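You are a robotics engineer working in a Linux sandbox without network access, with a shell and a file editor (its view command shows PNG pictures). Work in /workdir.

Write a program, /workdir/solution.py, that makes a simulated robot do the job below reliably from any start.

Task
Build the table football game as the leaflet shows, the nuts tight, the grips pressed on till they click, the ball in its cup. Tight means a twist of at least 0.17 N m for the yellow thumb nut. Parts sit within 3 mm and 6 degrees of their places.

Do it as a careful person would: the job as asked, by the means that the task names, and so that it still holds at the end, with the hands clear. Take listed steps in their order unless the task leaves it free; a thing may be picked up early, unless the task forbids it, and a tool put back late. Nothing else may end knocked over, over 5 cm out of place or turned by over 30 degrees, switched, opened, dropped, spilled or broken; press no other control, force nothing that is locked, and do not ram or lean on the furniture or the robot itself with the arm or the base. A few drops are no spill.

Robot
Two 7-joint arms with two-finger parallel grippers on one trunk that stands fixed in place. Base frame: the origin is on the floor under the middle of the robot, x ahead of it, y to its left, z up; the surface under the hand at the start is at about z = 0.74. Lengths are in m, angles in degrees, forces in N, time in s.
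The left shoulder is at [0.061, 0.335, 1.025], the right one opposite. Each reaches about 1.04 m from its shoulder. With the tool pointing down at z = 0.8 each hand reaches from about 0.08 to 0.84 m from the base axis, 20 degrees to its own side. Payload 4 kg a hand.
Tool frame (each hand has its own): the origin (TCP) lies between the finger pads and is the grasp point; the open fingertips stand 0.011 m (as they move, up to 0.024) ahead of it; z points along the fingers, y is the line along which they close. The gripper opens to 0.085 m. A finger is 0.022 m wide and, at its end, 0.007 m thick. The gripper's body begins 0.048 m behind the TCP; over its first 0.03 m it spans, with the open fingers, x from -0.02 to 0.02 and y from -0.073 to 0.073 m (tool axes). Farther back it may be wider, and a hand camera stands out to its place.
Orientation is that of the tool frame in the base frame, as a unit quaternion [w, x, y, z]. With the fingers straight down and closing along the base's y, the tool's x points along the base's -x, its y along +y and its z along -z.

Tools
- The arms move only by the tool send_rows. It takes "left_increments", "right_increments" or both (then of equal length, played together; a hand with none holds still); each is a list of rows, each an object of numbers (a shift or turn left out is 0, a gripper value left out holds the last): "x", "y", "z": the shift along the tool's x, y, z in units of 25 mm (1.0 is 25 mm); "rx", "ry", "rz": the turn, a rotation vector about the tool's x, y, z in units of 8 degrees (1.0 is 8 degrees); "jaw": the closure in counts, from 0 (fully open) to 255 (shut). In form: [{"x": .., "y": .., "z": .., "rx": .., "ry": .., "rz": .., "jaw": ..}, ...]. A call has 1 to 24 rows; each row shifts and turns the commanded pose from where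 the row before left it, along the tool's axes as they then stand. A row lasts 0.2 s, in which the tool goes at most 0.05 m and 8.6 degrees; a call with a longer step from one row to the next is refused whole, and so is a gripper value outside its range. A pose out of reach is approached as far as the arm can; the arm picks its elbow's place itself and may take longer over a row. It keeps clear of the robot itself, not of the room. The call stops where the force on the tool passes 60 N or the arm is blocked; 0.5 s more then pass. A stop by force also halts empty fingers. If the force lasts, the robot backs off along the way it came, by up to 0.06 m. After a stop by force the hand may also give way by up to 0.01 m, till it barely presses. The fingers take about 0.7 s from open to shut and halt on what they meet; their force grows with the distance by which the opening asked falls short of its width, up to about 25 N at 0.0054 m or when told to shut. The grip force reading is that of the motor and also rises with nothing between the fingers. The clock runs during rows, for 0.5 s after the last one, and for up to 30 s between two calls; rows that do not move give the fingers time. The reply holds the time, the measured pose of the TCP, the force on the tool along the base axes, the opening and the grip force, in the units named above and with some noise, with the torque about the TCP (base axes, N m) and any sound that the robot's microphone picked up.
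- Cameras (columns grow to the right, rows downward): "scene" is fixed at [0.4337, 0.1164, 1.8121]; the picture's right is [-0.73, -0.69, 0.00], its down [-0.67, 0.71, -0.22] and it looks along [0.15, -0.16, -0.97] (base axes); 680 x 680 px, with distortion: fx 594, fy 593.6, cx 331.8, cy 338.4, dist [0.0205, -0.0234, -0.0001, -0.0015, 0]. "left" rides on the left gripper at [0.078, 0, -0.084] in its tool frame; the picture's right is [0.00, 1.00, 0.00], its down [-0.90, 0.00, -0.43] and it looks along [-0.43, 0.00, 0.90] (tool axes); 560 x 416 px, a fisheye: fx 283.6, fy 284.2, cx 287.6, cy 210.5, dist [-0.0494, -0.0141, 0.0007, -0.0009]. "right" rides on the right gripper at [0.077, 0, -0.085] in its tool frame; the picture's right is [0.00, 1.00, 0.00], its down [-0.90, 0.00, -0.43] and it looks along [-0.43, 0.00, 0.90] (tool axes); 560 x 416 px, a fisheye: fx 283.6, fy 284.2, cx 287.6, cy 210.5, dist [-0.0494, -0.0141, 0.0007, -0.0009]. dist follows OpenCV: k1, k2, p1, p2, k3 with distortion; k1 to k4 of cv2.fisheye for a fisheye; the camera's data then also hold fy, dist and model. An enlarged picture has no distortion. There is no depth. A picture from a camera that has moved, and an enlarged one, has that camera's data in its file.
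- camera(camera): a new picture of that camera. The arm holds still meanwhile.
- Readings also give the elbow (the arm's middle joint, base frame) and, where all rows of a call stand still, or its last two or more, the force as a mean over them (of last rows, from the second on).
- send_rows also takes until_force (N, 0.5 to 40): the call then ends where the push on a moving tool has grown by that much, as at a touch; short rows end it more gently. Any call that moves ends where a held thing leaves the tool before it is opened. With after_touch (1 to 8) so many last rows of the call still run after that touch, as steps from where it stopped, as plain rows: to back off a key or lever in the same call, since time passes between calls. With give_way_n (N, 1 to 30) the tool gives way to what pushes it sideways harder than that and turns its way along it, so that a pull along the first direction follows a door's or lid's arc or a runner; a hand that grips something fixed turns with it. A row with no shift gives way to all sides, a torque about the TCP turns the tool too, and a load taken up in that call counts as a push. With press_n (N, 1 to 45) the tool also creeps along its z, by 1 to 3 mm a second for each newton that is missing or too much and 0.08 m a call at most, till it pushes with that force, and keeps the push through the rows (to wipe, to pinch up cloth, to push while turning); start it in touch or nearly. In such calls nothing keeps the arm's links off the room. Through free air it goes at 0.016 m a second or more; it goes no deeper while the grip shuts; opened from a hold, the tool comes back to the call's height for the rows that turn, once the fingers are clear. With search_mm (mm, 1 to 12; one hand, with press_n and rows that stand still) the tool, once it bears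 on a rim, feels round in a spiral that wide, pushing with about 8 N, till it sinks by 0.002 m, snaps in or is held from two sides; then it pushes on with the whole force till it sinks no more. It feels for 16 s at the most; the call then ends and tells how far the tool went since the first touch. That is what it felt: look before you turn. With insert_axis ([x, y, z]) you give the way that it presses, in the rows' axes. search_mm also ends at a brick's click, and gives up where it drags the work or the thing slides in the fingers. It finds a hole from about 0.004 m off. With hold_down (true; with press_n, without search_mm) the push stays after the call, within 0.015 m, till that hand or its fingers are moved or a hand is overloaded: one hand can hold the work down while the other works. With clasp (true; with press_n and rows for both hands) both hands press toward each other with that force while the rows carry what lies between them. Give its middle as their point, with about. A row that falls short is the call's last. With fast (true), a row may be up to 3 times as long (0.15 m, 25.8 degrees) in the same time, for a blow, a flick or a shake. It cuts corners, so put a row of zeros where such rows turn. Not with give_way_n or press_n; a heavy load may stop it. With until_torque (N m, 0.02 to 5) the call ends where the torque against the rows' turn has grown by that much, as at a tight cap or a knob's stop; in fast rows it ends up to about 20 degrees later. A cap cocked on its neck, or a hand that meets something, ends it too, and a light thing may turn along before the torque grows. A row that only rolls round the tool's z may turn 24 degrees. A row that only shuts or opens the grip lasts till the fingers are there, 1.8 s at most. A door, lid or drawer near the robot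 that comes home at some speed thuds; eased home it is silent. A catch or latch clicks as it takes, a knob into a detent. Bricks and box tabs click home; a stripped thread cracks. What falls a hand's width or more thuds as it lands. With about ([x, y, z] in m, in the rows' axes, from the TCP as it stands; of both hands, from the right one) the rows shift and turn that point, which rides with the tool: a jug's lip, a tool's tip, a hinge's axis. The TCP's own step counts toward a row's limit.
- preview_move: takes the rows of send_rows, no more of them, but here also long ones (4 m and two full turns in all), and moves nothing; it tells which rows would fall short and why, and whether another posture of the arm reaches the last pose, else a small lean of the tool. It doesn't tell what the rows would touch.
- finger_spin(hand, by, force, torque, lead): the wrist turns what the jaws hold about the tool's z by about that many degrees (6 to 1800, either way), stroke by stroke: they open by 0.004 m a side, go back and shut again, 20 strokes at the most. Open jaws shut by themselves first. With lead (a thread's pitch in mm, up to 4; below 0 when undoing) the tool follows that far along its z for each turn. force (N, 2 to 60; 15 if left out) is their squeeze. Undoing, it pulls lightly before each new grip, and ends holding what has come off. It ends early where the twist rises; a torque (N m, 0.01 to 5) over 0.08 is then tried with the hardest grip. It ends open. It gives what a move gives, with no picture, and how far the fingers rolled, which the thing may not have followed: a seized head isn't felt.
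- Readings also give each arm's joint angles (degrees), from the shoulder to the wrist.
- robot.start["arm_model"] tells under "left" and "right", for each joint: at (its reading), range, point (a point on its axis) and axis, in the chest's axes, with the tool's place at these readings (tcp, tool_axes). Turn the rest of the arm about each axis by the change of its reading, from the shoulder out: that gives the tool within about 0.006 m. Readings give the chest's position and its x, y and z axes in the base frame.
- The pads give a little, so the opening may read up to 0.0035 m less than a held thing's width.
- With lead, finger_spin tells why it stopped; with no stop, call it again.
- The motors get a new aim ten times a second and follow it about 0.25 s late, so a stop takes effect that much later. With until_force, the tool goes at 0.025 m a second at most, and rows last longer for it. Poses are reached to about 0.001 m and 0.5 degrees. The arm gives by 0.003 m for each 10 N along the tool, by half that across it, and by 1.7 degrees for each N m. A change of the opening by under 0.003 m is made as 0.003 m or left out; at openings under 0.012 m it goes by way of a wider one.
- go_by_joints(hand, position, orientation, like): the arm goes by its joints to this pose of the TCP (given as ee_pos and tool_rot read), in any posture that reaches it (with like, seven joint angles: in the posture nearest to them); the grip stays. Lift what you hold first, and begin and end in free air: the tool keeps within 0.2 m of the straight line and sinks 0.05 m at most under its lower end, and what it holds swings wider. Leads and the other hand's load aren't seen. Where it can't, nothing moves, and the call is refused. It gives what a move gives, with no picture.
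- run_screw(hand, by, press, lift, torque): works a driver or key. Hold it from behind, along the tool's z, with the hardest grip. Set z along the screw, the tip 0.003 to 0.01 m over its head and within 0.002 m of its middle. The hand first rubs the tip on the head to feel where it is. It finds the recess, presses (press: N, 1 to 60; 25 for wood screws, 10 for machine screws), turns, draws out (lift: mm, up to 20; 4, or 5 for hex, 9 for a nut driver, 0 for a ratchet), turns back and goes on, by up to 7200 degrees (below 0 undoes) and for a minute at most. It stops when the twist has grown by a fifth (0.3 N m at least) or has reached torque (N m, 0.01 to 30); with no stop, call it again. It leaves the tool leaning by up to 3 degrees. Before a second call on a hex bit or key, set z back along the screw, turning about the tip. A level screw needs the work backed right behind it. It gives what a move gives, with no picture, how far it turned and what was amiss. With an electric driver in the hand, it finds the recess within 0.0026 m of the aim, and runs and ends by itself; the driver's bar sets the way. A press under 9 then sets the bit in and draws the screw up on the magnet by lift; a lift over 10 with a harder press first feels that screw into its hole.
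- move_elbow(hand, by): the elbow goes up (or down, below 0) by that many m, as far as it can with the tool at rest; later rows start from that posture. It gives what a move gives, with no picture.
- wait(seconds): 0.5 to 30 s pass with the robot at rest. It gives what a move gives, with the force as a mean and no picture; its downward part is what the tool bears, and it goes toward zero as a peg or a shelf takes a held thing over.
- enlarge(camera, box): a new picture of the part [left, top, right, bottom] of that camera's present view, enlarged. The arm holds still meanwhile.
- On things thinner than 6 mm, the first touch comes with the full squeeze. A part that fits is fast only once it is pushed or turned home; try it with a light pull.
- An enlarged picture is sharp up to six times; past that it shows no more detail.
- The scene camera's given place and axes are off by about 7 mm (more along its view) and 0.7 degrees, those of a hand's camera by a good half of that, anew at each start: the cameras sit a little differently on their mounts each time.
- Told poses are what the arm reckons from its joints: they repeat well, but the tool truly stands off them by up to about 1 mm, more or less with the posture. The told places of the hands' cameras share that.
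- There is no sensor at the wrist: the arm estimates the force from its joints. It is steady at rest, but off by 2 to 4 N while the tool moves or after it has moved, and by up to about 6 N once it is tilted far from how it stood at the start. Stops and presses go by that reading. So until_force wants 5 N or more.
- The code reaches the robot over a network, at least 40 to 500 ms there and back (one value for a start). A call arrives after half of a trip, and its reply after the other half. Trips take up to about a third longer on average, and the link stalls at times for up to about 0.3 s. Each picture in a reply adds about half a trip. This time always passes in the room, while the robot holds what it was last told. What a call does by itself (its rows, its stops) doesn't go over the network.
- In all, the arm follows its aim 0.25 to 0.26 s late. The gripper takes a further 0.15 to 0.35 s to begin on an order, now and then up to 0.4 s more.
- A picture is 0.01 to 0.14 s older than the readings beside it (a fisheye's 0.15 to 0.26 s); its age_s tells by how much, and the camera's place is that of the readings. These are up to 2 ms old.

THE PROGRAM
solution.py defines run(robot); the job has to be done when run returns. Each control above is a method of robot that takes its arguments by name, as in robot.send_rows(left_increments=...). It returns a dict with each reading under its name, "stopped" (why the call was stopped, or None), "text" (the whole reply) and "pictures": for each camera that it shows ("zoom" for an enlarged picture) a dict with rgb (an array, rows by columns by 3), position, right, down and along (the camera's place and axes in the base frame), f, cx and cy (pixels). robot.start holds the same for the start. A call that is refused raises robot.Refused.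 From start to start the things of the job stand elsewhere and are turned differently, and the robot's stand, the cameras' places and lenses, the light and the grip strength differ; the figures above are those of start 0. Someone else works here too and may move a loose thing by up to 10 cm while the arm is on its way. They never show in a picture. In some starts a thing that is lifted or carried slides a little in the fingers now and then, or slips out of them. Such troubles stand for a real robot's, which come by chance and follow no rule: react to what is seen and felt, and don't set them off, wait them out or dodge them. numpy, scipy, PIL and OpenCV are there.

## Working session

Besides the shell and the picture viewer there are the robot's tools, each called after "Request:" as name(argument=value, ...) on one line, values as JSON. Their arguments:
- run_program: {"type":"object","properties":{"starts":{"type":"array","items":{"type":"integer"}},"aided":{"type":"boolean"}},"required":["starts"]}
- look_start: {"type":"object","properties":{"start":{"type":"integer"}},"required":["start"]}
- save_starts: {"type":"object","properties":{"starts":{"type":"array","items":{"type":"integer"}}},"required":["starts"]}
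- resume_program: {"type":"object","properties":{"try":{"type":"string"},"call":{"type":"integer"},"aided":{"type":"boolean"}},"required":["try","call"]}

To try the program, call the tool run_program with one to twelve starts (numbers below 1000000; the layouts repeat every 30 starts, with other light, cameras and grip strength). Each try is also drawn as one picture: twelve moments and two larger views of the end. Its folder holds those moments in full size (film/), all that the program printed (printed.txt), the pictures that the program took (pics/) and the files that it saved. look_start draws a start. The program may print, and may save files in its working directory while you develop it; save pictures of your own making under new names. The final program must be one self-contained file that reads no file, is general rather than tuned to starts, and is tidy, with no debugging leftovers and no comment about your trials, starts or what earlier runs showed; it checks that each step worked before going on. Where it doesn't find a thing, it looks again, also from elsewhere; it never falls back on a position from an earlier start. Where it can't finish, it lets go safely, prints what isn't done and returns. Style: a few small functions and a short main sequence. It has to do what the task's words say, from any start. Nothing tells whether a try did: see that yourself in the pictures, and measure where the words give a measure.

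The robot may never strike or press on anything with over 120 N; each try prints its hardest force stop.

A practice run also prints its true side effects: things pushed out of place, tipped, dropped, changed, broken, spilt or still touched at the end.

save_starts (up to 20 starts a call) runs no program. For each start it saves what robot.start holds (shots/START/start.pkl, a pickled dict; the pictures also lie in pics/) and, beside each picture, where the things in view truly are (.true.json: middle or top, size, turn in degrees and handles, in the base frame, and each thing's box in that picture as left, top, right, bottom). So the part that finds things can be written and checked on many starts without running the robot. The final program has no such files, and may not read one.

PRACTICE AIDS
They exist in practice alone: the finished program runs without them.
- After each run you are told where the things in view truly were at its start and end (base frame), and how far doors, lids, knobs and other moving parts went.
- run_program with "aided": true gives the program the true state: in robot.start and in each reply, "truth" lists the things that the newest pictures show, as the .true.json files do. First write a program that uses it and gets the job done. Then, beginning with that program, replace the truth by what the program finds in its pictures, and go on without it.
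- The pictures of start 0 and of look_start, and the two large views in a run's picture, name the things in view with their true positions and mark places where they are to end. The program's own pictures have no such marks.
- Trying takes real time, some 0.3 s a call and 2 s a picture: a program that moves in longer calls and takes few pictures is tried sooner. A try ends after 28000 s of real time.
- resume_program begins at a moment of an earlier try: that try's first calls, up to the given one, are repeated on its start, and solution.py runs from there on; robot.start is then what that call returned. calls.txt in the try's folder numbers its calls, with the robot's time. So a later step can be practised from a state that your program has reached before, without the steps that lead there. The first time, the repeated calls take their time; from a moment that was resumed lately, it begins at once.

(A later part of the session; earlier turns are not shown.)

```bash
cd /workdir/dev; cat c_models.py d_find.py
```

```text
# ---------------------------------------------------------------- the parts (convex solids, in mm)

def mm(x=0.0, y=0.0, z=0.0, yaw=0.0):
    return shift(x / 1000, y / 1000, z / 1000) @ turn(z=yaw)


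def box(colour, x, y, z):
    return colour, np.array([[a, b, c] for a in x for b in y for c in z]) / 1000


def plate(colour, x, y, z):
    """A box with its edges eased."""
    corners = box(colour, x, y, z)[1]
    inward = 0.0007 * np.sign(corners.mean(0) - corners)
    return colour, np.vstack([corners + inward * (1 - axis) for axis in np.eye(3)])


def lathe(colour, profile, at=(0, 0, 0), axis=2, sides=20):
    """A round solid from pairs of (place along the axis, radius)."""
    angles = (np.arange(sides) + 0.5) * 2 * np.pi / sides
    rings = [np.c_[radius * np.cos(angles), radius * np.sin(angles), np.full(sides, place)]
             for place, radius in profile]
    return colour, (np.roll(np.vstack(rings), axis - 2, axis=1) + at) / 1000


def cabinet_shape():
    """x points to the blue goal, the cup hangs on the -y side."""
    solids = [box("wood", (-181, 181), (-92, 92), (0, 11.9)), box("green", (-140, 140), (-80, 80), (12,)),
              lathe("white", [(12.01, 25.9)], sides=32), lathe("green", [(12.02, 23.6)], sides=32),
              box("white", (-1.1, 1.1), (-80, 80), (12.03,)), lathe("dark", [(42, 13.5), (54, 13.5)], (0, -108, 0))]
    for side, colour in ((-1, "red"), (1, "blue")):
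        solids += [box("white", (side * 109, side * 140), (-37.3, 37.3), (12.01,)),
                   box(colour, (side * 111.4, side * 138.4), (-35, 35), (12.02,)),
                   box("wood", (-152, 152), (side * 80, side * 92), (12, 64))]
        for half in (-1, 1):
            solids += [box("wood", (side * 140, side * 152), (half * 31.5, half * 92), (12, 64)),
                       lathe("hidden", [(64, 3), (88, 3)], (side * 130, half * 86, 0), sides=8),
                       lathe("hidden", [(64, 3), (76, 3)], (side * 146, half * 52, 0), sides=8)]
    return solids


def goal_shape(colour):
    """The mouth is at -x."""
    solids = [plate(colour, x, (-30.5, 30.5), z) for x, z in (((-21, 21), (49, 52)), ((-21, -18), (42, 52)), ((18, 21), (0, 52)))]
    for side in (-1, 1):
        solids += [plate(colour, x, (side * 27.5, side * y), (0, 52))
                   for x, y in (((-21, 21), 30.5), ((-21, -18), 37), ((-4.7, -1.7), 37))]
    return solids


def rod_shape(colour, men):
    """The coloured tip is at +x."""
    solids = [lathe("dark", [(side * 58, 6), (side * 62, 6)], axis=0, sides=12) for side in (-1, 1)]
    solids += [lathe("hidden", [(-112, 3), (117, 3)], axis=0, sides=12), lathe(colour, [(117, 3.1), (132.5, 3.1)], axis=0, sides=12)]
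    for x in men:
        solids += [lathe(colour, [(5, 3.5), (9, 4.9), (13, 4.9), (16, 2.5)], (x, 0, 0), sides=10),
                   box(colour, (x - 7.25, x + 7.25), (-5, 5), (-12, 5)), box("white", (x - 6, x + 6), (-4, 4), (-23, -12)),
                   box(colour, (x - 4, x + 4), (-3.5, 3.5), (-35, -23)), box(colour, (x - 5.5, x + 5.5), (-4, 4), (-43, -35))]
    return solids


def rack_shape():
    return [box("brown", (-88, 88), (-87, 87), (0, 8)), box("brown", (-88, -78), (-87, 87), (8, 58)),
            box("brown", (78, 88), (-87, 87), (8, 58)), lathe("dark", [(42, 13.3), (54, 13.3)], (-102, 0, 0))]


def rail_shape():
    return [box("dark", (-152, 152), (-7, 7), (-6, 6))]


def nut_shape():
    return [lathe("yellow", [(0, 7.5), (4, 7.5)]), lathe("yellow", [(4, 12), (14, 12)])]


def grip_shape(colour):
    """The bore is at -x, the closed and chamfered end at +x."""
    return [lathe(colour, [(-25, 10), (21, 10), (25, 8)], axis=0, sides=8)]


def bar_shape(colour):
    solids = [lathe(colour, [(-6.3, 5), (-4.3, 7), (4.3, 7), (6.3, 5)], (13.5 * bead, 0, 27), 0, 12) for bead in range(-2, 3)]
    return solids + [lathe("dark", [(0, 6.9), (35, 6.9)], (x, 0, 0)) for x in (-52, 52)]


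def ball_shape():
    return [lathe("bright", [(9.5 * np.sin(a), 9.5 * np.cos(a)) for a in np.radians(np.arange(-80, 81, 16))])]


def fingertip(opening):
    """How far the fingertips stand ahead of the TCP (mm)."""
    return 24.3 - 57.15 * (1 - np.sqrt(1 - (opening / 114.3 - 0.0976) ** 2))


def hand_shape(opening):
    """The gripper in the tool frame; its first two solids are the fingers."""
    tip, face = fingertip(opening), opening / 2
    finger = [(8.5, face, tip), (8.5, face + 7, tip), (11, face, tip - 2.5), (11, face + 8, tip - 2.5),
              (11, face + 13, tip - 14), (11, face + 13, tip - 38), (11, face, tip - 38)]
    link = [(14, face + 13, tip - 28), (14, face + 32, tip - 46), (14, face + 2, tip - 46), (14, face + 2, tip - 36)]
    knuckle = [(20, face + 32, tip - 46), (20, face + 2, tip - 42), (20, 8, -55), (20, 66 + face / 6, -55)]
    solids = [("hidden", np.array([[half * x, side * y, z] for half in (-1, 1) for x, y, z in corners]) / 1000)
              for corners in (finger, link, knuckle) for side in (-1, 1)]
    return solids + [box("hidden", (-20, 20), (-45, 45), (-78, -48))]


@lru_cache(maxsize=None)
def hand_points(opening):
    """Points spread over the gripper, its camera and the wrist, for finding how near they come to things."""
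    parts = np.linspace(0, 1, 7)[:, None, None, None]
    solids = hand_shape(opening) + [box("hidden", (40, 100), (-25, 25), (-110, -70)), lathe("hidden", [(-300, 48), (-78, 48)], sides=8)]
    points = [(parts * corners[:, None] + (1 - parts) * corners).reshape(-1, 3) for _, corners in solids]
    return np.unique(np.round(np.vstack(points), 4), axis=0)


class Grasp:
    """The tool's pose in a part's frame: the fingertips reach depth past the point, the pads are width apart."""

    def __init__(self, point, width, depth, way=0, roll=0, lean=0, flip=0):
        self.width = width
        self.tool = mm(*point, way) @ turn(x=roll) @ turn(y=lean) @ turn(x=180) @ mm(z=depth - fingertip(width), yaw=flip)

    def spare(self, lie):
        """Keep the fingertips off what the part lies on, if a slightly higher grasp does that."""
        tool = lie @ self.tool
        lift = 0.0017 - apply(tool, corners_of(hand_shape(self.width)[:2]))[:, 2].min()
        if steepness(tool) < STEEPEST and 0 < lift < 0.005:
            self.tool = inv(lie) @ shift(z=lift) @ tool


def pinches(points, width, depth, way=0, rolls=(0,), leans=range(-180, 180, 15)):
    return [Grasp(point, width, depth, way, roll, lean, flip) for point in points for roll in rolls for lean in leans for flip in (0, 180)]


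class Part:
    """A thing on the table.

    lies: how it can rest on a flat top, the usual way first (turns about x and y); hangs: further
    ways it may be found; twists: turns that leave it looking alike; seats: where it may end, in the
    cabinet's frame; entry: how far it sinks into its seat (mm); berth: its place in the rack; drops:
    from where it falls into a lie that the fingers can't lay it in.
    """

    def __init__(self, name, shape, lies=((0, 0),), hangs=(), twists=(np.eye(4),), grasps=(), seats=(), entry=0, side="right"):
        self.name, self.kind, self.shape, self.side = name, name.split()[-1], shape, side
        self.lies, self.hangs = ([self.resting(turn(*lie)) for lie in some] for some in (lies, hangs))
        self.twists, self.grasps, self.seats, self.entry = twists, grasps, seats, entry / 1000
        for grasp in grasps:
            for lie in self.lies:
                grasp.spare(lie)
        self.pose, self.last, self.seat, self.berth, self.drops = None, None, None, None, [mm(z=7)]

    def resting(self, rotation):
        """The pose in which the part stands on the origin, turned so."""
        corners = apply(rotation, corners_of(self.shape))
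        return shift(*-(corners.min(0) + corners.max(0))[:2] / 2, -corners[:, 2].min()) @ rotation

    def solids(self):
        return [] if self.pose is None else placed(self.shape, self.pose)

    def lose(self):
        if self.pose is not None:
            self.last, self.pose = self.pose, None


ROD, STEEPEST = 58.5, 62
ENDS = {"red": -1, "blue": 1}
RODS = [("red", "defence", -98.1, -26), ("blue", "attack", -32.6, -66), ("red", "attack", 32.6, 66), ("blue", "defence", 98.1, 26)]


def spins(step, axis="z"):
    return [turn(**{axis: angle}) for angle in range(0, 360, step)]


def goal_part(colour):
    grasps = pinches([(12, 0, 42)], 61, 12, leans=(0,)) + pinches([(-11.5, 0, 42), (-11.5, 0, 26)], 74, 12)
    grasps += pinches([(14, 0, 43)], 61, 8, leans=range(15, 91, 15)) + pinches([(14, 0, 9)], 61, 8, leans=range(90, 181, 15))
    grasps += pinches([(0, -24, 42), (0, 24, 42)], 42, 12, 90)
    return Part(f"{colour} goal", goal_shape(colour), [(0, 0), (0, 90), (0, -90), (90, 0), (-90, 0), (180, 0)],
                grasps=grasps, seats=[mm(157.5 * ENDS[colour], 0, 12, 90 - 90 * ENDS[colour])], entry=52)


def rod_part(colour, role, x, y):
    men, holds = ((-48, 0, 48), (24, -24, 80, -80)) if role == "attack" else ((-30, 30), (0, 80, -80))
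    part = Part(f"{colour} {role} rod", rod_shape(colour, men), [(87, 0), (-87, 0)], [(roll, 0) for roll in (0, -30, 30, -60, 60)],
                grasps=pinches([(hold, 0, 0) for hold in holds], 6, 7, rolls=range(-90, 91, 30), leans=(-15, 0, 15)),
                seats=[mm(x, 0, ROD, 90 * ENDS[colour])], entry=11, side="left")
    part.berth = mm(0, y, 55.5, 90 - 90 * ENDS[colour])
    return part


def rail_part():
    holds = [(-60, 0, 0), (60, 0, 0)]
    part = Part("top rail", rail_shape(), [(0, 0), (90, 0)], twists=[a @ b for a in spins(180, "x") for b in spins(180)],
                grasps=pinches(holds, 14, 4, leans=range(-60, 61, 15)) + pinches(holds, 12, 4, rolls=(90,), leans=(-15, 0, 15)),
                seats=[mm(0, y, 70) for y in (-86, 86)], entry=24, side="left")
    part.drops = [mm(z=21) @ turn(x=roll) for roll in (-30, 30)]
    return part


def nut_part():
    grasps = pinches([(0, 0, 9)], 24, 4.5) + pinches([(0, 0, 7)], 14, 3, rolls=(90,), leans=(0, 15))
    return Part("thumb nut", nut_shape(), [(0, 0), (0, 90), (180, 0)], twists=spins(30), grasps=grasps,
                seats=[mm(x, y, 76) for x in (-130, 130) for y in (-86, 86)], entry=12)


def grip_part(colour):
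    return Part(f"{colour} grip", grip_shape(colour), [(0, 0), (0, 90), (0, -90)], twists=spins(45, "x"), grasps=pinches([(4, 0, 0)], 18.5, 6),
                seats=[mm(x, 138 * ENDS[colour], ROD, 90 * ENDS[colour]) for team, _, x, _ in RODS if team == colour])


def score_bar_part(colour):
    grasps = pinches([(0, 0, 27)], 14, 7, rolls=(0, -15, 15, -30, 30, -45, 45, -90, 90, 180), leans=range(-45, 46, 15))
    grasps += pinches([(-22, 0, 27), (22, 0, 27)], 14, 5, rolls=(-45, 45, -90, 90, -135, 135, 180), leans=(-25, 0, 25))
    grasps += pinches([(-52, 0, 17.5), (52, 0, 17.5)], 35, 2, rolls=(-90, 90), leans=(-30, 0, 30))
    grasps += pinches([(-52, 0, 4), (52, 0, 4)], 14, 1.7, 90, leans=(-60, 60))
    grasps += pinches([(-52, 0, 7), (52, 0, 7)], 14, 1.7, 90, leans=(-135, -120, 120, 135, 180))
    return Part(f"{colour} score bar", bar_shape(colour), [(0, 0), (90, 0), (180, 0)], twists=spins(180), grasps=grasps,
                seats=[mm(146 * ENDS[colour], 0, 64, 90)], entry=12)


def ball_part():
    part = Part("small ball", ball_shape(), twists=spins(10), grasps=[Grasp((0, 0, 0), 19, 1)], seats=[mm(0, -108, 55.5)], entry=12, side="left")
    part.berth = mm(-102, 0, 55.5)
    return part


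def kit():
    """The game's parts in the order in which the leaflet mounts them."""
    return ([goal_part(colour) for colour in ENDS] + [rod_part(*row) for row in RODS] + [rail_part(), rail_part()] + [nut_part() for _ in range(4)]
            + [grip_part(colour) for colour in ENDS for _ in range(2)] + [score_bar_part(colour) for colour in ENDS] + [ball_part()])


# ---------------------------------------------------------------- finding things

CELL = 0.002


def footprint(solids, low, size):
    """The height of the solids over each cell of a grid."""
    heights = np.zeros(size, np.float32)
    for _, corners in sorted(solids, key=lambda solid: solid[1][:, 2].max()):
        cells = np.round((corners[:, :2] - low)[:, ::-1] / CELL * 8).astype(np.int32)
        cv2.fillConvexPoly(heights, cv2.convexHull(cells), corners[:, 2].max(), shift=3)
    return heights


def radius(solids):
    return np.linalg.norm(corners_of(solids)[:, :2], axis=1).max()


def stamp(solids, yaw):
    """The cells that the solids cover when turned, round their origin."""
    half = int(radius(solids) / CELL) + 5
    return (footprint(placed(solids, shift(z=1) @ turn(z=yaw)), -half * CELL, (2 * half + 1,) * 2) > 0).astype(np.uint8)


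def grown(grid, by):
    return cv2.dilate(grid, cv2.getStructuringElement(cv2.MORPH_ELLIPSE, (2 * round(by / CELL) + 1,) * 2))


def clearance(free):
    """How far each cell is from the nearest that isn't free."""
    return cv2.distanceTransform(np.uint8(free), cv2.DIST_L2, 3) * CELL


class Plan:
    """What several views show of a rectangle of the table, as seen from straight above."""

    def __init__(self, views, low, high, known=()):
        self.views, self.low, self.known = views, np.array(low, float), known
        self.grid = np.stack(np.meshgrid(*(np.arange(a, b, CELL) for a, b in zip(low, high)), indexing="ij"), -1)
        self.size = self.grid.shape[:2]
        self.layers = {}

    def layer(self, colour, height):
        """How much each cell is of this colour at this height, where nothing known hides it; steep views count most."""
        if (colour, height) not in self.layers:
            points = np.dstack([self.grid, np.full(self.size, height)])
            higher = [("hidden", np.maximum(corners, [-9, -9, height])) for _, corners in self.known if corners[:, 2].max() > height]
            total, weights = 0.0, 1e-9
            for view in self.views:
                mask = cv2.erode((view.draw(higher) == 0).astype(np.float32), None, iterations=3)
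                pixels, rays = view.project(points), view.pose[:3, 3] - points
                seen = sample(mask, pixels) * ((pixels > 0) & (pixels < len(mask) - 1)).all(-1)
                weight = seen * (rays[..., 2] / np.linalg.norm(rays, axis=2)) ** 10
                total, weights = total + weight * tint(sample(view.rgb, pixels), colour), weights + weight
            self.layers[colour, height] = (total / weights).astype(np.float32)
        return self.layers[colour, height]

    def matches(self, part, lie, height, allowed, count):
        """The likeliest poses of a part that lies so on a top of this height, by how its colours fit from above."""
        shape = placed(part.shape, lie)
        colours = {colour for colour, _ in shape} - {"hidden", "wood", "white", "bright"} or {"bright"}
        yaws = np.arange(0, 360, np.clip(0.3 / radius(shape), 2, 15))
        scores = np.zeros((len(yaws),) + self.size, np.float32)
        for colour in colours:
            solids = [solid for solid in shape if solid[0] == colour]
            level = np.median([0.8 * corners[:, 2].max() + 0.2 * corners[:, 2].min() for _, corners in solids])
            layer = self.layer(colour, round(height + level, 3))
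            for score, yaw in zip(scores, yaws):
                inside = stamp(solids, yaw)
                ring = grown(inside, 0.006) - inside
                score += cv2.filter2D(layer, -1, inside / inside.sum() - ring / ring.sum()) / len(colours)
        best, poses = scores.max(0) * allowed, []
        while len(poses) < count and best.max() > 0.15:
            cell = np.unravel_index(best.argmax(), self.size)
            poses.append(shift(*self.grid[cell], height) @ turn(z=yaws[scores[:, cell[0], cell[1]].argmax()]) @ lie)
            hull = [("hidden", corners_of(placed(part.shape, poses[-1])))]
            best[grown(footprint(hull, self.low, self.size), 0.008) > 0] = 0
        return poses


def likeness(views, solids, around):
    """How well the views agree with the solids: their colour inside the outline, another just outside.

    It counts for less where most of them is hidden by known things, or can't be told from those.
    """
    inside, outside, whole = [[0.0]], [[0.0]], 1
    for view in views:
        labels, alone = view.draw(list(solids) + list(around)), view.draw(solids)
        own = np.where(alone == labels, labels, 0) * (view.draw(around) != labels)
        rim = cv2.dilate(own, None, iterations=4) * (alone == 0) * (labels != COLOURS.index("hidden"))
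        whole += np.count_nonzero(alone * (alone != COLOURS.index("hidden")))
        for number in set(np.unique(own)) - {0, COLOURS.index("hidden")}:
            inside.append(tint(view.rgb[own == number], COLOURS[number]))
            outside.append(tint(view.rgb[(rim == number) & (labels != number)], COLOURS[number]))
    inside, outside = np.concatenate(inside), np.concatenate(outside)
    return (inside.mean() - outside.mean()) * min(1, 2 * len(inside) / whole) ** 2


FLAT, ROUND, LOOSE = [6, 6, 0.01, 0.01, 0.01, 8], [6, 6, 0.01, 0.01, 0.01, 0.01], [6, 6, 8, 12, 12, 8]


def settle(part, views, guesses, around, freedom=FLAT, search=0.008, turns=None):
    """Fit the part at each guess, also turned where it might be mistaken; gives qualities and poses, the best first."""
    results, turns = [(0.0, None)], turns or {"goal": 4, "rack": 4, "grip": 2, "nut": 2}.get(part.kind, 1)
    for guess in guesses:
        corners = corners_of(placed(part.shape, guess))
        middle = shift(*(corners.min(0) + corners.max(0)) / 2)
        own = inv(middle) @ guess
        for spin in spins(360 // turns):
            pose, share, _ = fit(views, placed(part.shape, own), middle @ spin, freedom, around, search)
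            results.append((share * likeness(views, placed(part.shape, pose @ own), around), pose @ own))
    return sorted(results, key=lambda result: -result[0])


def on_face(pose):
    """The pose rolled about its x axis till a face of a square bar is down."""
    return pose @ turn(x=-wrap(np.degrees(np.arctan2(pose[2, 1], pose[2, 2])), 90))


def rummage(part, views, results, around):
    """Improve on these fits with the part free to lean, again and again from near the best so far or rolled over."""
    dice, lever = np.random.default_rng(0), min(0.4, 0.012 / radius(part.shape))
    centre = shift(*corners_of(part.shape).mean(0))
    results = settle(part, views, [pose for _, pose in results[:10] if pose is not None], around, LOOSE, turns=1)
    for count in range(7):
        changes = [nudge(dice.normal(0, [0.004] * 3 + [0.4, lever, lever])) for _ in range(6)]
        tries = zip(results[:1] * 7, spins(45, "x")[1:]) if count == 3 else zip(results[:3] * 2, changes)
        guesses = [pose @ centre @ change @ inv(centre) for (_, pose), change in tries if pose is not None]
        results = sorted(results + settle(part, views, guesses, around, LOOSE, turns=1), key=lambda result: -result[0])
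    if part.kind == "rail":
        return settle(part, views, [on_face(pose) for _, pose in results[:2] if pose is not None], around)
    return results
```

```bash
cd /workdir/dev; cat a_base.py b_vision.py
```

```text
from functools import lru_cache
from itertools import product

import cv2
import numpy as np
from scipy.spatial.transform import Rotation

TABLE, SIDEWAYS = 0.74, 0.69
UP = np.array([0.0, 0.0, 1.0])


class Trouble(Exception):
    """A step has not worked."""


# ---------------------------------------------------------------- poses (4 x 4 matrices)

def shift(x=0.0, y=0.0, z=0.0):
    pose = np.eye(4)
    pose[:3, 3] = x, y, z
    return pose


def turn(x=0.0, y=0.0, z=0.0):
    """The pose of a rotation vector given in degrees."""
    pose = np.eye(4)
    pose[:3, :3] = cv2.Rodrigues(np.radians(np.array([x, y, z], float)))[0]
    return pose


def inv(pose):
    return np.linalg.inv(pose)


def apply(pose, points):
    return np.asarray(points, float) @ pose[:3, :3].T + pose[:3, 3]


def rotvec(pose):
    return Rotation.from_matrix(pose[:3, :3]).as_rotvec(degrees=True)


def wrap(angle, period=360.0):
    return (angle + period / 2) % period - period / 2


def slant(pose):
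    """The rotation vector that takes the pose's z axis off the vertical."""
    axis = pose[:3, 2] * np.sign(pose[2, 2])
    across = np.cross(UP, axis)
    return across * np.degrees(np.arccos(min(1.0, axis[2]))) / max(np.linalg.norm(across), 1e-9)


def heading(pose):
    """Where the pose's x axis points once it is set upright."""
    upright = turn(*-slant(pose)) @ pose
    return np.degrees(np.arctan2(upright[1, 0], upright[0, 0]))


def steepness(tool):
    """How far the fingers are from pointing straight down."""
    return np.degrees(np.arccos(np.clip(-tool[2, 2], -1, 1)))


def downward(point, yaw=0.0, lean=0.0):
    """A tool pose with the fingers down, the camera toward yaw, the wrist leaning that way."""
    return shift(*point) @ turn(z=yaw) @ turn(y=lean) @ turn(x=180)


def gap(a, b):
    return np.linalg.norm(a[:3, 3] - b[:3, 3]), np.linalg.norm(rotvec(inv(a) @ b))


# ---------------------------------------------------------------- arms

class Arm:
    def __init__(self, robot, side):
        self.robot, self.side = robot, side
        self.sign = 1 if side == "left" else -1
        model, start = robot.start["arm_model"][side], robot.start
        chest = shift(*start["chest position"])
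        chest[:3, :3] = np.transpose(start["chest axes"])
        self.points = apply(chest, model["point"])
        self.axes = np.array(model["axis"]) @ chest[:3, :3].T
        self.zero, self.limits = np.array(model["at"]), np.array(model["range"])
        self.shoulder = self.points[1]
        self.load, self.held, self.source, self.sounds = None, None, None, ""
        self.take(start)
        self.home = self.aim = self.pose
        self.lens = start["pictures"][side]
        self.camera = inv(self.pose) @ camera_pose(self.lens)
        self.balance, self.mount, self.fitness = np.ones(3), np.eye(4), 0.5
        self.skews, self.barred = [np.zeros(3)], []

    def take(self, reply):
        self.reply = reply
        self.sounds += "".join(line for line in reply.get("text", "").splitlines() if line.startswith("heard"))
        w, x, y, z = reply[self.side + "_tool_rot"]
        self.pose = shift(*reply[self.side + "_ee_pos"])
        self.pose[:3, :3] = Rotation.from_quat([x, y, z, w]).as_matrix()
        self.joints = np.array(reply[self.side + "_joint angles"])
        self.force = np.array(reply[self.side + "_force"])
        self.opening = reply[self.side + "_opening"]
        return reply

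    def forward(self, joints):
        """The tool's pose at these joint angles, and its Jacobian."""
        chain, points, axes = np.eye(4), [], []
        for point, axis, angle in zip(self.points, self.axes, joints - self.zero):
            points.append(apply(chain, point))
            axes.append(chain[:3, :3] @ axis)
            link = turn(*axis * angle)
            link[:3, 3] = point - link[:3, :3] @ point
            chain = chain @ link
        pose = chain @ self.home
        return pose, np.vstack([np.cross(axes, pose[:3, 3] - points).T, np.transpose(axes)])

    def posture(self, pose, bend=22.0, margin=8.0):
        """Joint angles that reach the pose with the elbow up and a little out and the wrist off the room's walls, or None."""
        wrist = apply(pose, [0, 0, -0.31]) - self.shoulder
        if not 0.3 < np.linalg.norm(wrist) < 0.735 or abs(wrist[1] + self.shoulder[1]) > SIDEWAYS:
            return None
        bearing = np.degrees(np.arctan2(wrist[1], wrist[0]))
        roll = self.sign * wrap(bearing - heading(pose))
        joints = np.array([-self.sign * bearing - 10, 45, -20, 65, 15, 75, roll])
        free = [0, 1, 3, 4, 5, 6]
        for _ in range(30):
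            now, jacobian = self.forward(joints)
            error = np.r_[pose[:3, 3] - now[:3, 3], np.radians(rotvec(pose @ inv(now)))]
            if np.abs(error).max() < 2e-4:
                joints = wrap(joints)
                inside = (joints > self.limits[:, 0] + margin) & (joints < self.limits[:, 1] - margin)
                return joints if inside.all() and joints[3] > bend else None
            step = np.degrees(np.linalg.lstsq(jacobian[:, free], error, rcond=1e-3)[0])
            joints[free] += step * min(1, 20 / np.abs(step).max())
        return None

    def rows(self, target, step, swing=8.0):
        """Rows along a straight line, turning the way round that the wrist allows; a long load is kept level."""
        start = self.aim
        spin = wrap(heading(target) - heading(start))
        if abs(spin) > 45 and (joints := self.posture(target, 0, 0)) is not None:
            wanted = -self.sign * (joints - self.joints)[[0, 6]].sum()
            spin = wanted + wrap(spin - wanted)
        level = bool(self.load and radius(self.load.shape) > 0.1)
        first, final = (slant(turn(z=-level * heading(pose)) @ pose) for pose in (start, target))
        way, lean = target[:3, 3] - start[:3, 3], final - first
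        count = int(max(1, np.ceil(np.linalg.norm(way) / step), np.ceil((abs(spin) + np.linalg.norm(lean)) / swing)))
        rows, last = [], start
        for part in np.arange(1, count + 1) / count:
            yaw, tilt = turn(z=heading(start) + spin * part), turn(*first + lean * part)
            pose = (yaw @ tilt if level else tilt @ yaw) @ turn(x=180)
            pose[:3, 3] = start[:3, 3] + way * part
            change, last = inv(last) @ pose, pose
            values = np.r_[change[:3, 3] / 0.025, rotvec(change) / 8]
            rows.append(dict(zip(("x", "y", "z", "rx", "ry", "rz"), values.tolist())))
        return rows

    def send(self, rows, **options):
        reply = self.take(self.robot.send_rows(**{self.side + "_increments": rows}, **options))
        if self.load and (self.opening < 0.002 or "left the tool" in (reply["stopped"] or "")):
            part, self.load, self.aim = self.load, None, self.pose
            part.last = self.pose @ self.held
            raise Trouble(f"the {part.name} slipped out of the fingers")
        return reply

    def move(self, *targets, step=0.045, **options):
        """Go through the poses in straight lines; tells whether the last was reached."""
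        rows = []
        for target in targets:
            rows += self.rows(target, min(step, 0.025) if self.load else step)
            self.aim = target
        rows += [] if options else [{}] * 3
        for first in range(0, len(rows), 24):
            if self.send(rows[first:first + 24], **options)["stopped"]:
                break
        if not self.reply["stopped"] and not self.arrived():
            self.send([{}] * 8)
        arrived = self.arrived() and not self.reply["stopped"]
        self.aim = shift(*0.5 * (self.pose - self.aim)[:3, 3]) @ self.aim if arrived else self.pose
        return arrived

    def arrived(self):
        distance, angle = gap(self.pose, self.aim)
        return distance < 0.005 and angle < 2.5

    def swing(self, target):
        """Go by the joints, into the usual posture; tells whether the robot did."""
        x, y, z, w = Rotation.from_matrix(target[:3, :3]).as_quat()
        try:
            self.take(self.robot.go_by_joints(hand=self.side, position=target[:3, 3].tolist(),
                                              orientation=[w, x, y, z], like=self.posture(target, 0, 0).tolist()))
        except self.robot.Refused:
            return False
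        self.aim = self.pose if self.reply["stopped"] else target
        return not self.reply["stopped"]

    def trim(self, target):
        """Take out what is left between the tool and a pose that it has nearly reached."""
        for _ in range(2):
            distance, angle = gap(self.pose, target)
            if distance > 0.0008 or angle > 0.4:
                self.aim = self.pose
                self.move(target)

    def regain(self, reply):
        """Go back to the aim after giving way to the other hand, whose reply tells how far."""
        target = self.aim
        self.take(reply)
        self.aim = self.pose
        self.move(target)

    def push(self, way):
        """Shift the aim, however far the tool follows it."""
        target = shift(*way) @ self.aim
        self.send(self.rows(target, 0.002) + [{}])
        self.aim = self.pose if self.reply["stopped"] else target

    def jaws(self, opening):
        """Open or shut to so many mm."""
        self.send([{"jaw": int(np.clip(round((85.3 - opening) / 0.334), 0, 255))}])

    def check(self, done, what):
        if not done:
            raise Trouble(f"{what} ({(self.reply['stopped'] or 'the hand fell short').split(';')[0]})")


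# ---------------------------------------------------------------- pictures and model fitting

COLOURS = ["table", "red", "blue", "green", "yellow", "dark", "white", "wood", "brown", "hidden", "bright"]


def tint(rgb, colour):
    """How much each pixel is of this colour: about 1 if it is, about 0 on the table."""
    r, g, b = np.moveaxis(rgb, -1, 0)
    total = r + g + b + 0.12
    if colour == "red":
        return np.clip(3.0 * (r - g - np.maximum(g - b, 0)) / total, 0, 1)
    if colour == "blue":
        return np.clip(4.5 * (b - np.maximum(r, g)) / total, 0, 1)
    if colour == "green":
        return np.clip(5.0 * (g - np.maximum(r, b)) / total, 0, 1)
    if colour == "yellow":
        return np.clip(4.0 * (np.minimum(r, g) - b) / total, 0, 1)
    if colour == "wood":
        return np.clip(7.0 * (np.minimum(r, 1.2 * g) - b) / total, 0, 1)
    if colour == "brown":
        return np.clip(8.0 * (r - b) / total, 0, 1) * np.clip(3.0 * (0.95 - g), 0, 1)
    if colour == "table":
        return np.clip(2.0 - 60.0 * (rgb.max(-1) - rgb.min(-1)) / total, 0, 1) * (total > 1.3)
    if colour == "bright":
        return np.clip(2.5 * (rgb.mean(-1) - 0.75), 0, 1.2) * tint(rgb, "white")
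    if colour == "white":
        return np.clip(1.5 - 4.0 * (rgb.max(-1) - rgb.min(-1)) / total, 0, 1) * np.clip(total - 0.5, 0, 1)
    return np.clip(0.9 - 1.1 * rgb.max(-1) + np.clip(5.0 * (b - r) / total, -0.3, 0.4), 0, 1)


class View:
    """An enlarged picture, in units of the table's colour, with its camera's pose."""

    def __init__(self, picture, balance, mount, blind=()):
        self.rgb = (picture["rgb"] / balance).astype(np.float32)
        self.focal, self.centre = picture["f"], np.array([picture["cx"], picture["cy"]])
        self.pose = camera_pose(picture) @ mount
        self.blind = list(blind)
        self.rgb /= np.percentile(self.rgb.mean(2)[self.draw([]) == 0], 80)

    def project(self, points):
        local = apply(inv(self.pose), points)
        return local[..., :2] / np.maximum(local[..., 2:], 0.01) * self.focal + self.centre

    def ground(self, pixels, height):
        """Where these pixels' rays meet a level plane."""
        flat = (np.asarray(pixels, float) - self.centre) / self.focal
        rays = np.concatenate([flat, np.ones_like(flat[..., :1])], -1) @ self.pose[:3, :3].T
        return self.pose[:3, 3] + rays * (height - self.pose[2, 3]) / np.minimum(rays[..., 2:], -0.01)

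    def draw(self, solids):
        """A picture of colour numbers, higher solids over lower ones."""
        labels = np.zeros(self.rgb.shape[:2], np.uint8)
        for colour, corners in sorted(list(solids) + self.blind, key=lambda solid: solid[1][:, 2].max()):
            hull = cv2.convexHull(np.clip(self.project(corners) * 8, -1e5, 1e5).astype(np.int32))
            cv2.fillConvexPoly(labels, hull, COLOURS.index(colour), shift=3)
        return labels

    def outline(self, solids, around=()):
        """Points on the visible colour borders of the solids, their normals in the picture and colours."""
        labels = self.draw(list(solids) + list(around))
        points, normals, colours = [], [], []
        for colour, corners in solids:
            pixels = self.project(corners)
            ring = cv2.convexHull(pixels.astype(np.float32), returnPoints=False)[:, 0]
            sides = pixels[np.roll(ring, -1)] - pixels[ring]
            lengths = np.linalg.norm(sides, axis=1) + 1e-9
            ends = np.cumsum(lengths)
            along = np.arange(min(2, ends[-1] / 2), ends[-1], max(4, ends[-1] / 600))
            side = np.searchsorted(ends, along)
            part = (1 - (ends[side] - along) / lengths[side])[:, None]
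            points.append(corners[ring[side]] * (1 - part) + corners[np.roll(ring, -1)[side]] * part)
            normals.append(sides[side, ::-1] * [1, -1] / lengths[side, None])
            colours.append(np.full(len(side), COLOURS.index(colour)))
        points, normals, colours = map(np.concatenate, (points, normals, colours))
        pixels = self.project(points)
        inner, outer, further = (sample(labels, pixels + normals * reach, cv2.INTER_NEAREST)
                                 for reach in (-1.0, 2.0, 4.0))
        hidden = COLOURS.index("hidden")
        keep = (inner == colours) & (outer != colours) & (colours != hidden) & (further != hidden)
        keep &= ((pixels > 4) & (pixels < np.array(labels.shape[::-1]) - 5)).all(1)
        return points[keep], normals[keep], colours[keep]

    def edges(self, points, normals, colours, reach):
        """How far along its normal the picture has each border, and whether it has one."""
        steps = np.arange(-reach - 3, reach + 4)
        strips = sample(self.rgb, self.project(points)[:, None] + normals[:, None] * steps[:, None])
        match = np.zeros(strips.shape[:2])
        for number in np.unique(colours):
            match[colours == number] = tint(strips[colours == number], COLOURS[number])
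        drop = np.maximum(match[:, :-4], match[:, 1:-3]) - np.minimum(match[:, 3:-1], match[:, 4:])
        places = steps[2:-2]
        best = np.argmax(drop * (1 - 0.3 * np.abs(places) / (reach + 1)), 1)
        slope = np.linalg.norm(strips[:, 3:-1] - strips[:, 1:-3], axis=2)
        weight = slope ** 3 * (np.abs(places - places[best, None]) <= 2) * (drop > 0.5 * drop.max(1)[:, None]) + 1e-12
        return weight @ places / weight.sum(1), drop[np.arange(len(best)), best] > 0.25

    def agreement(self, solids, around=()):
        """The share of the solids' outline that lies on an edge of the picture."""
        points, normals, colours = self.outline(solids, around)
        if len(points) == 0:
            return 0.0
        reach = 0.0006 * self.focal / np.median(apply(inv(self.pose), points)[:, 2])
        miss, found = self.edges(points, normals, colours, int(2 * reach) + 2)
        return np.mean(found / (1 + (miss / reach) ** 4))


def table_colour(view):
    """The commonest hue among the brighter pixels that look at the table."""
    places = np.mgrid[0.46:0.86:0.005, -0.6:0.75:0.005, TABLE:1:1].reshape(3, -1).T
    pixels = view.project(places)
    colours = sample(view.rgb, pixels[((pixels > 0) & (pixels < len(view.rgb) - 1)).all(1)]) + 1e-3
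    colours = colours[(colours[:, 1] > np.percentile(colours[:, 1], 40)) & (colours.max(1) < 0.99 * view.rgb.max())]
    hues = colours / colours[:, 1:2]
    hue = np.median(hues, 0)
    for reach in (0.15, 0.08, 0.04):
        hue = hues[np.linalg.norm(hues - hue, axis=1) < reach].mean(0)
    return hue


def camera_pose(picture):
    pose = shift(*picture["position"])
    pose[:3, :3] = Rotation.from_matrix(np.c_[picture["right"], picture["down"], picture["along"]]).as_matrix()
    return pose


def sample(image, pixels, mode=cv2.INTER_LINEAR):
    grid = pixels.reshape(len(pixels), -1, 2).astype(np.float32)
    values = cv2.remap(image, grid, None, mode, borderMode=cv2.BORDER_REPLICATE)
    return values.reshape(pixels.shape[:-1] + image.shape[2:])


def placed(solids, pose):
    return [(colour, apply(pose, corners)) for colour, corners in solids]


def corners_of(solids):
    return np.vstack([corners for _, corners in solids])


def masked(solids):
    return [("hidden", corners) for _, corners in solids]


def nudge(change):
    return shift(*change[:3]) @ turn(*np.degrees(change[3:6]))


def fit(views, solids, guess, freedom, around=(), search=0.006, mount_freedom=None):
    """The pose near the guess at which the solids' outline lies on the pictures' edges.

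    freedom says how far the pose may stray along and about its own axes (mm, degrees). Gives the
    pose, the share of the outline that was found, and the shift of the camera if that is let free.
    """
    units = np.repeat([1e-3, np.pi / 180], 3)
    stiffness = 1 / (np.r_[freedom, mount_freedom or [1e-6] * 6] * np.tile(units, 2)) ** 2
    change, told, share = np.zeros(12), [view.pose for view in views], 0.0
    for stage in (1, 0.7, 0.4, 0.2, 0.1, 0.1):
        pose = guess @ nudge(change)
        slopes, misses, reaches, total = [], [], [], 0
        for view, camera in zip(views, told):
            view.pose = camera @ nudge(change[6:])
            points, normals, colours = view.outline(placed(solids, pose), around)
            total += len(points)
            if len(points) == 0:
                continue
            seen = apply(inv(view.pose), points)
            reach = int(np.clip(stage * search * view.focal / np.median(seen[:, 2]), 3, 60))
            miss, found = view.edges(points, normals, colours, reach)
            pull = np.c_[normals, -(normals * seen[:, :2]).sum(1) / seen[:, 2]] * view.focal / seen[:, 2:]
            own = pull @ (inv(pose) @ view.pose)[:3, :3].T
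            slope = np.c_[own, np.cross(apply(inv(pose), points), own), -pull, -np.cross(seen, pull)]
            slopes.append(slope[found]), misses.append(miss[found]), reaches.append(np.full(found.sum(), reach))
        if sum(map(len, misses)) < 8:
            return guess, 0.0, np.eye(4)
        slope, miss, reach = map(np.concatenate, (slopes, misses, reaches))
        step = np.zeros(12)
        for softness in (1.0, 0.6, 0.4, 0.3, 0.3):
            weight = 0.4 / (1 + ((miss - slope @ step) / (softness * reach)) ** 2) ** 2
            step = np.linalg.solve(slope.T * weight @ slope + np.diag(stiffness),
                                   slope.T * weight @ miss - stiffness * change)
        change += step
        share = np.sum(np.abs(miss - slope @ step) < 0.6 * reach) / total
    return guess @ nudge(change), share, nudge(change[6:])
```

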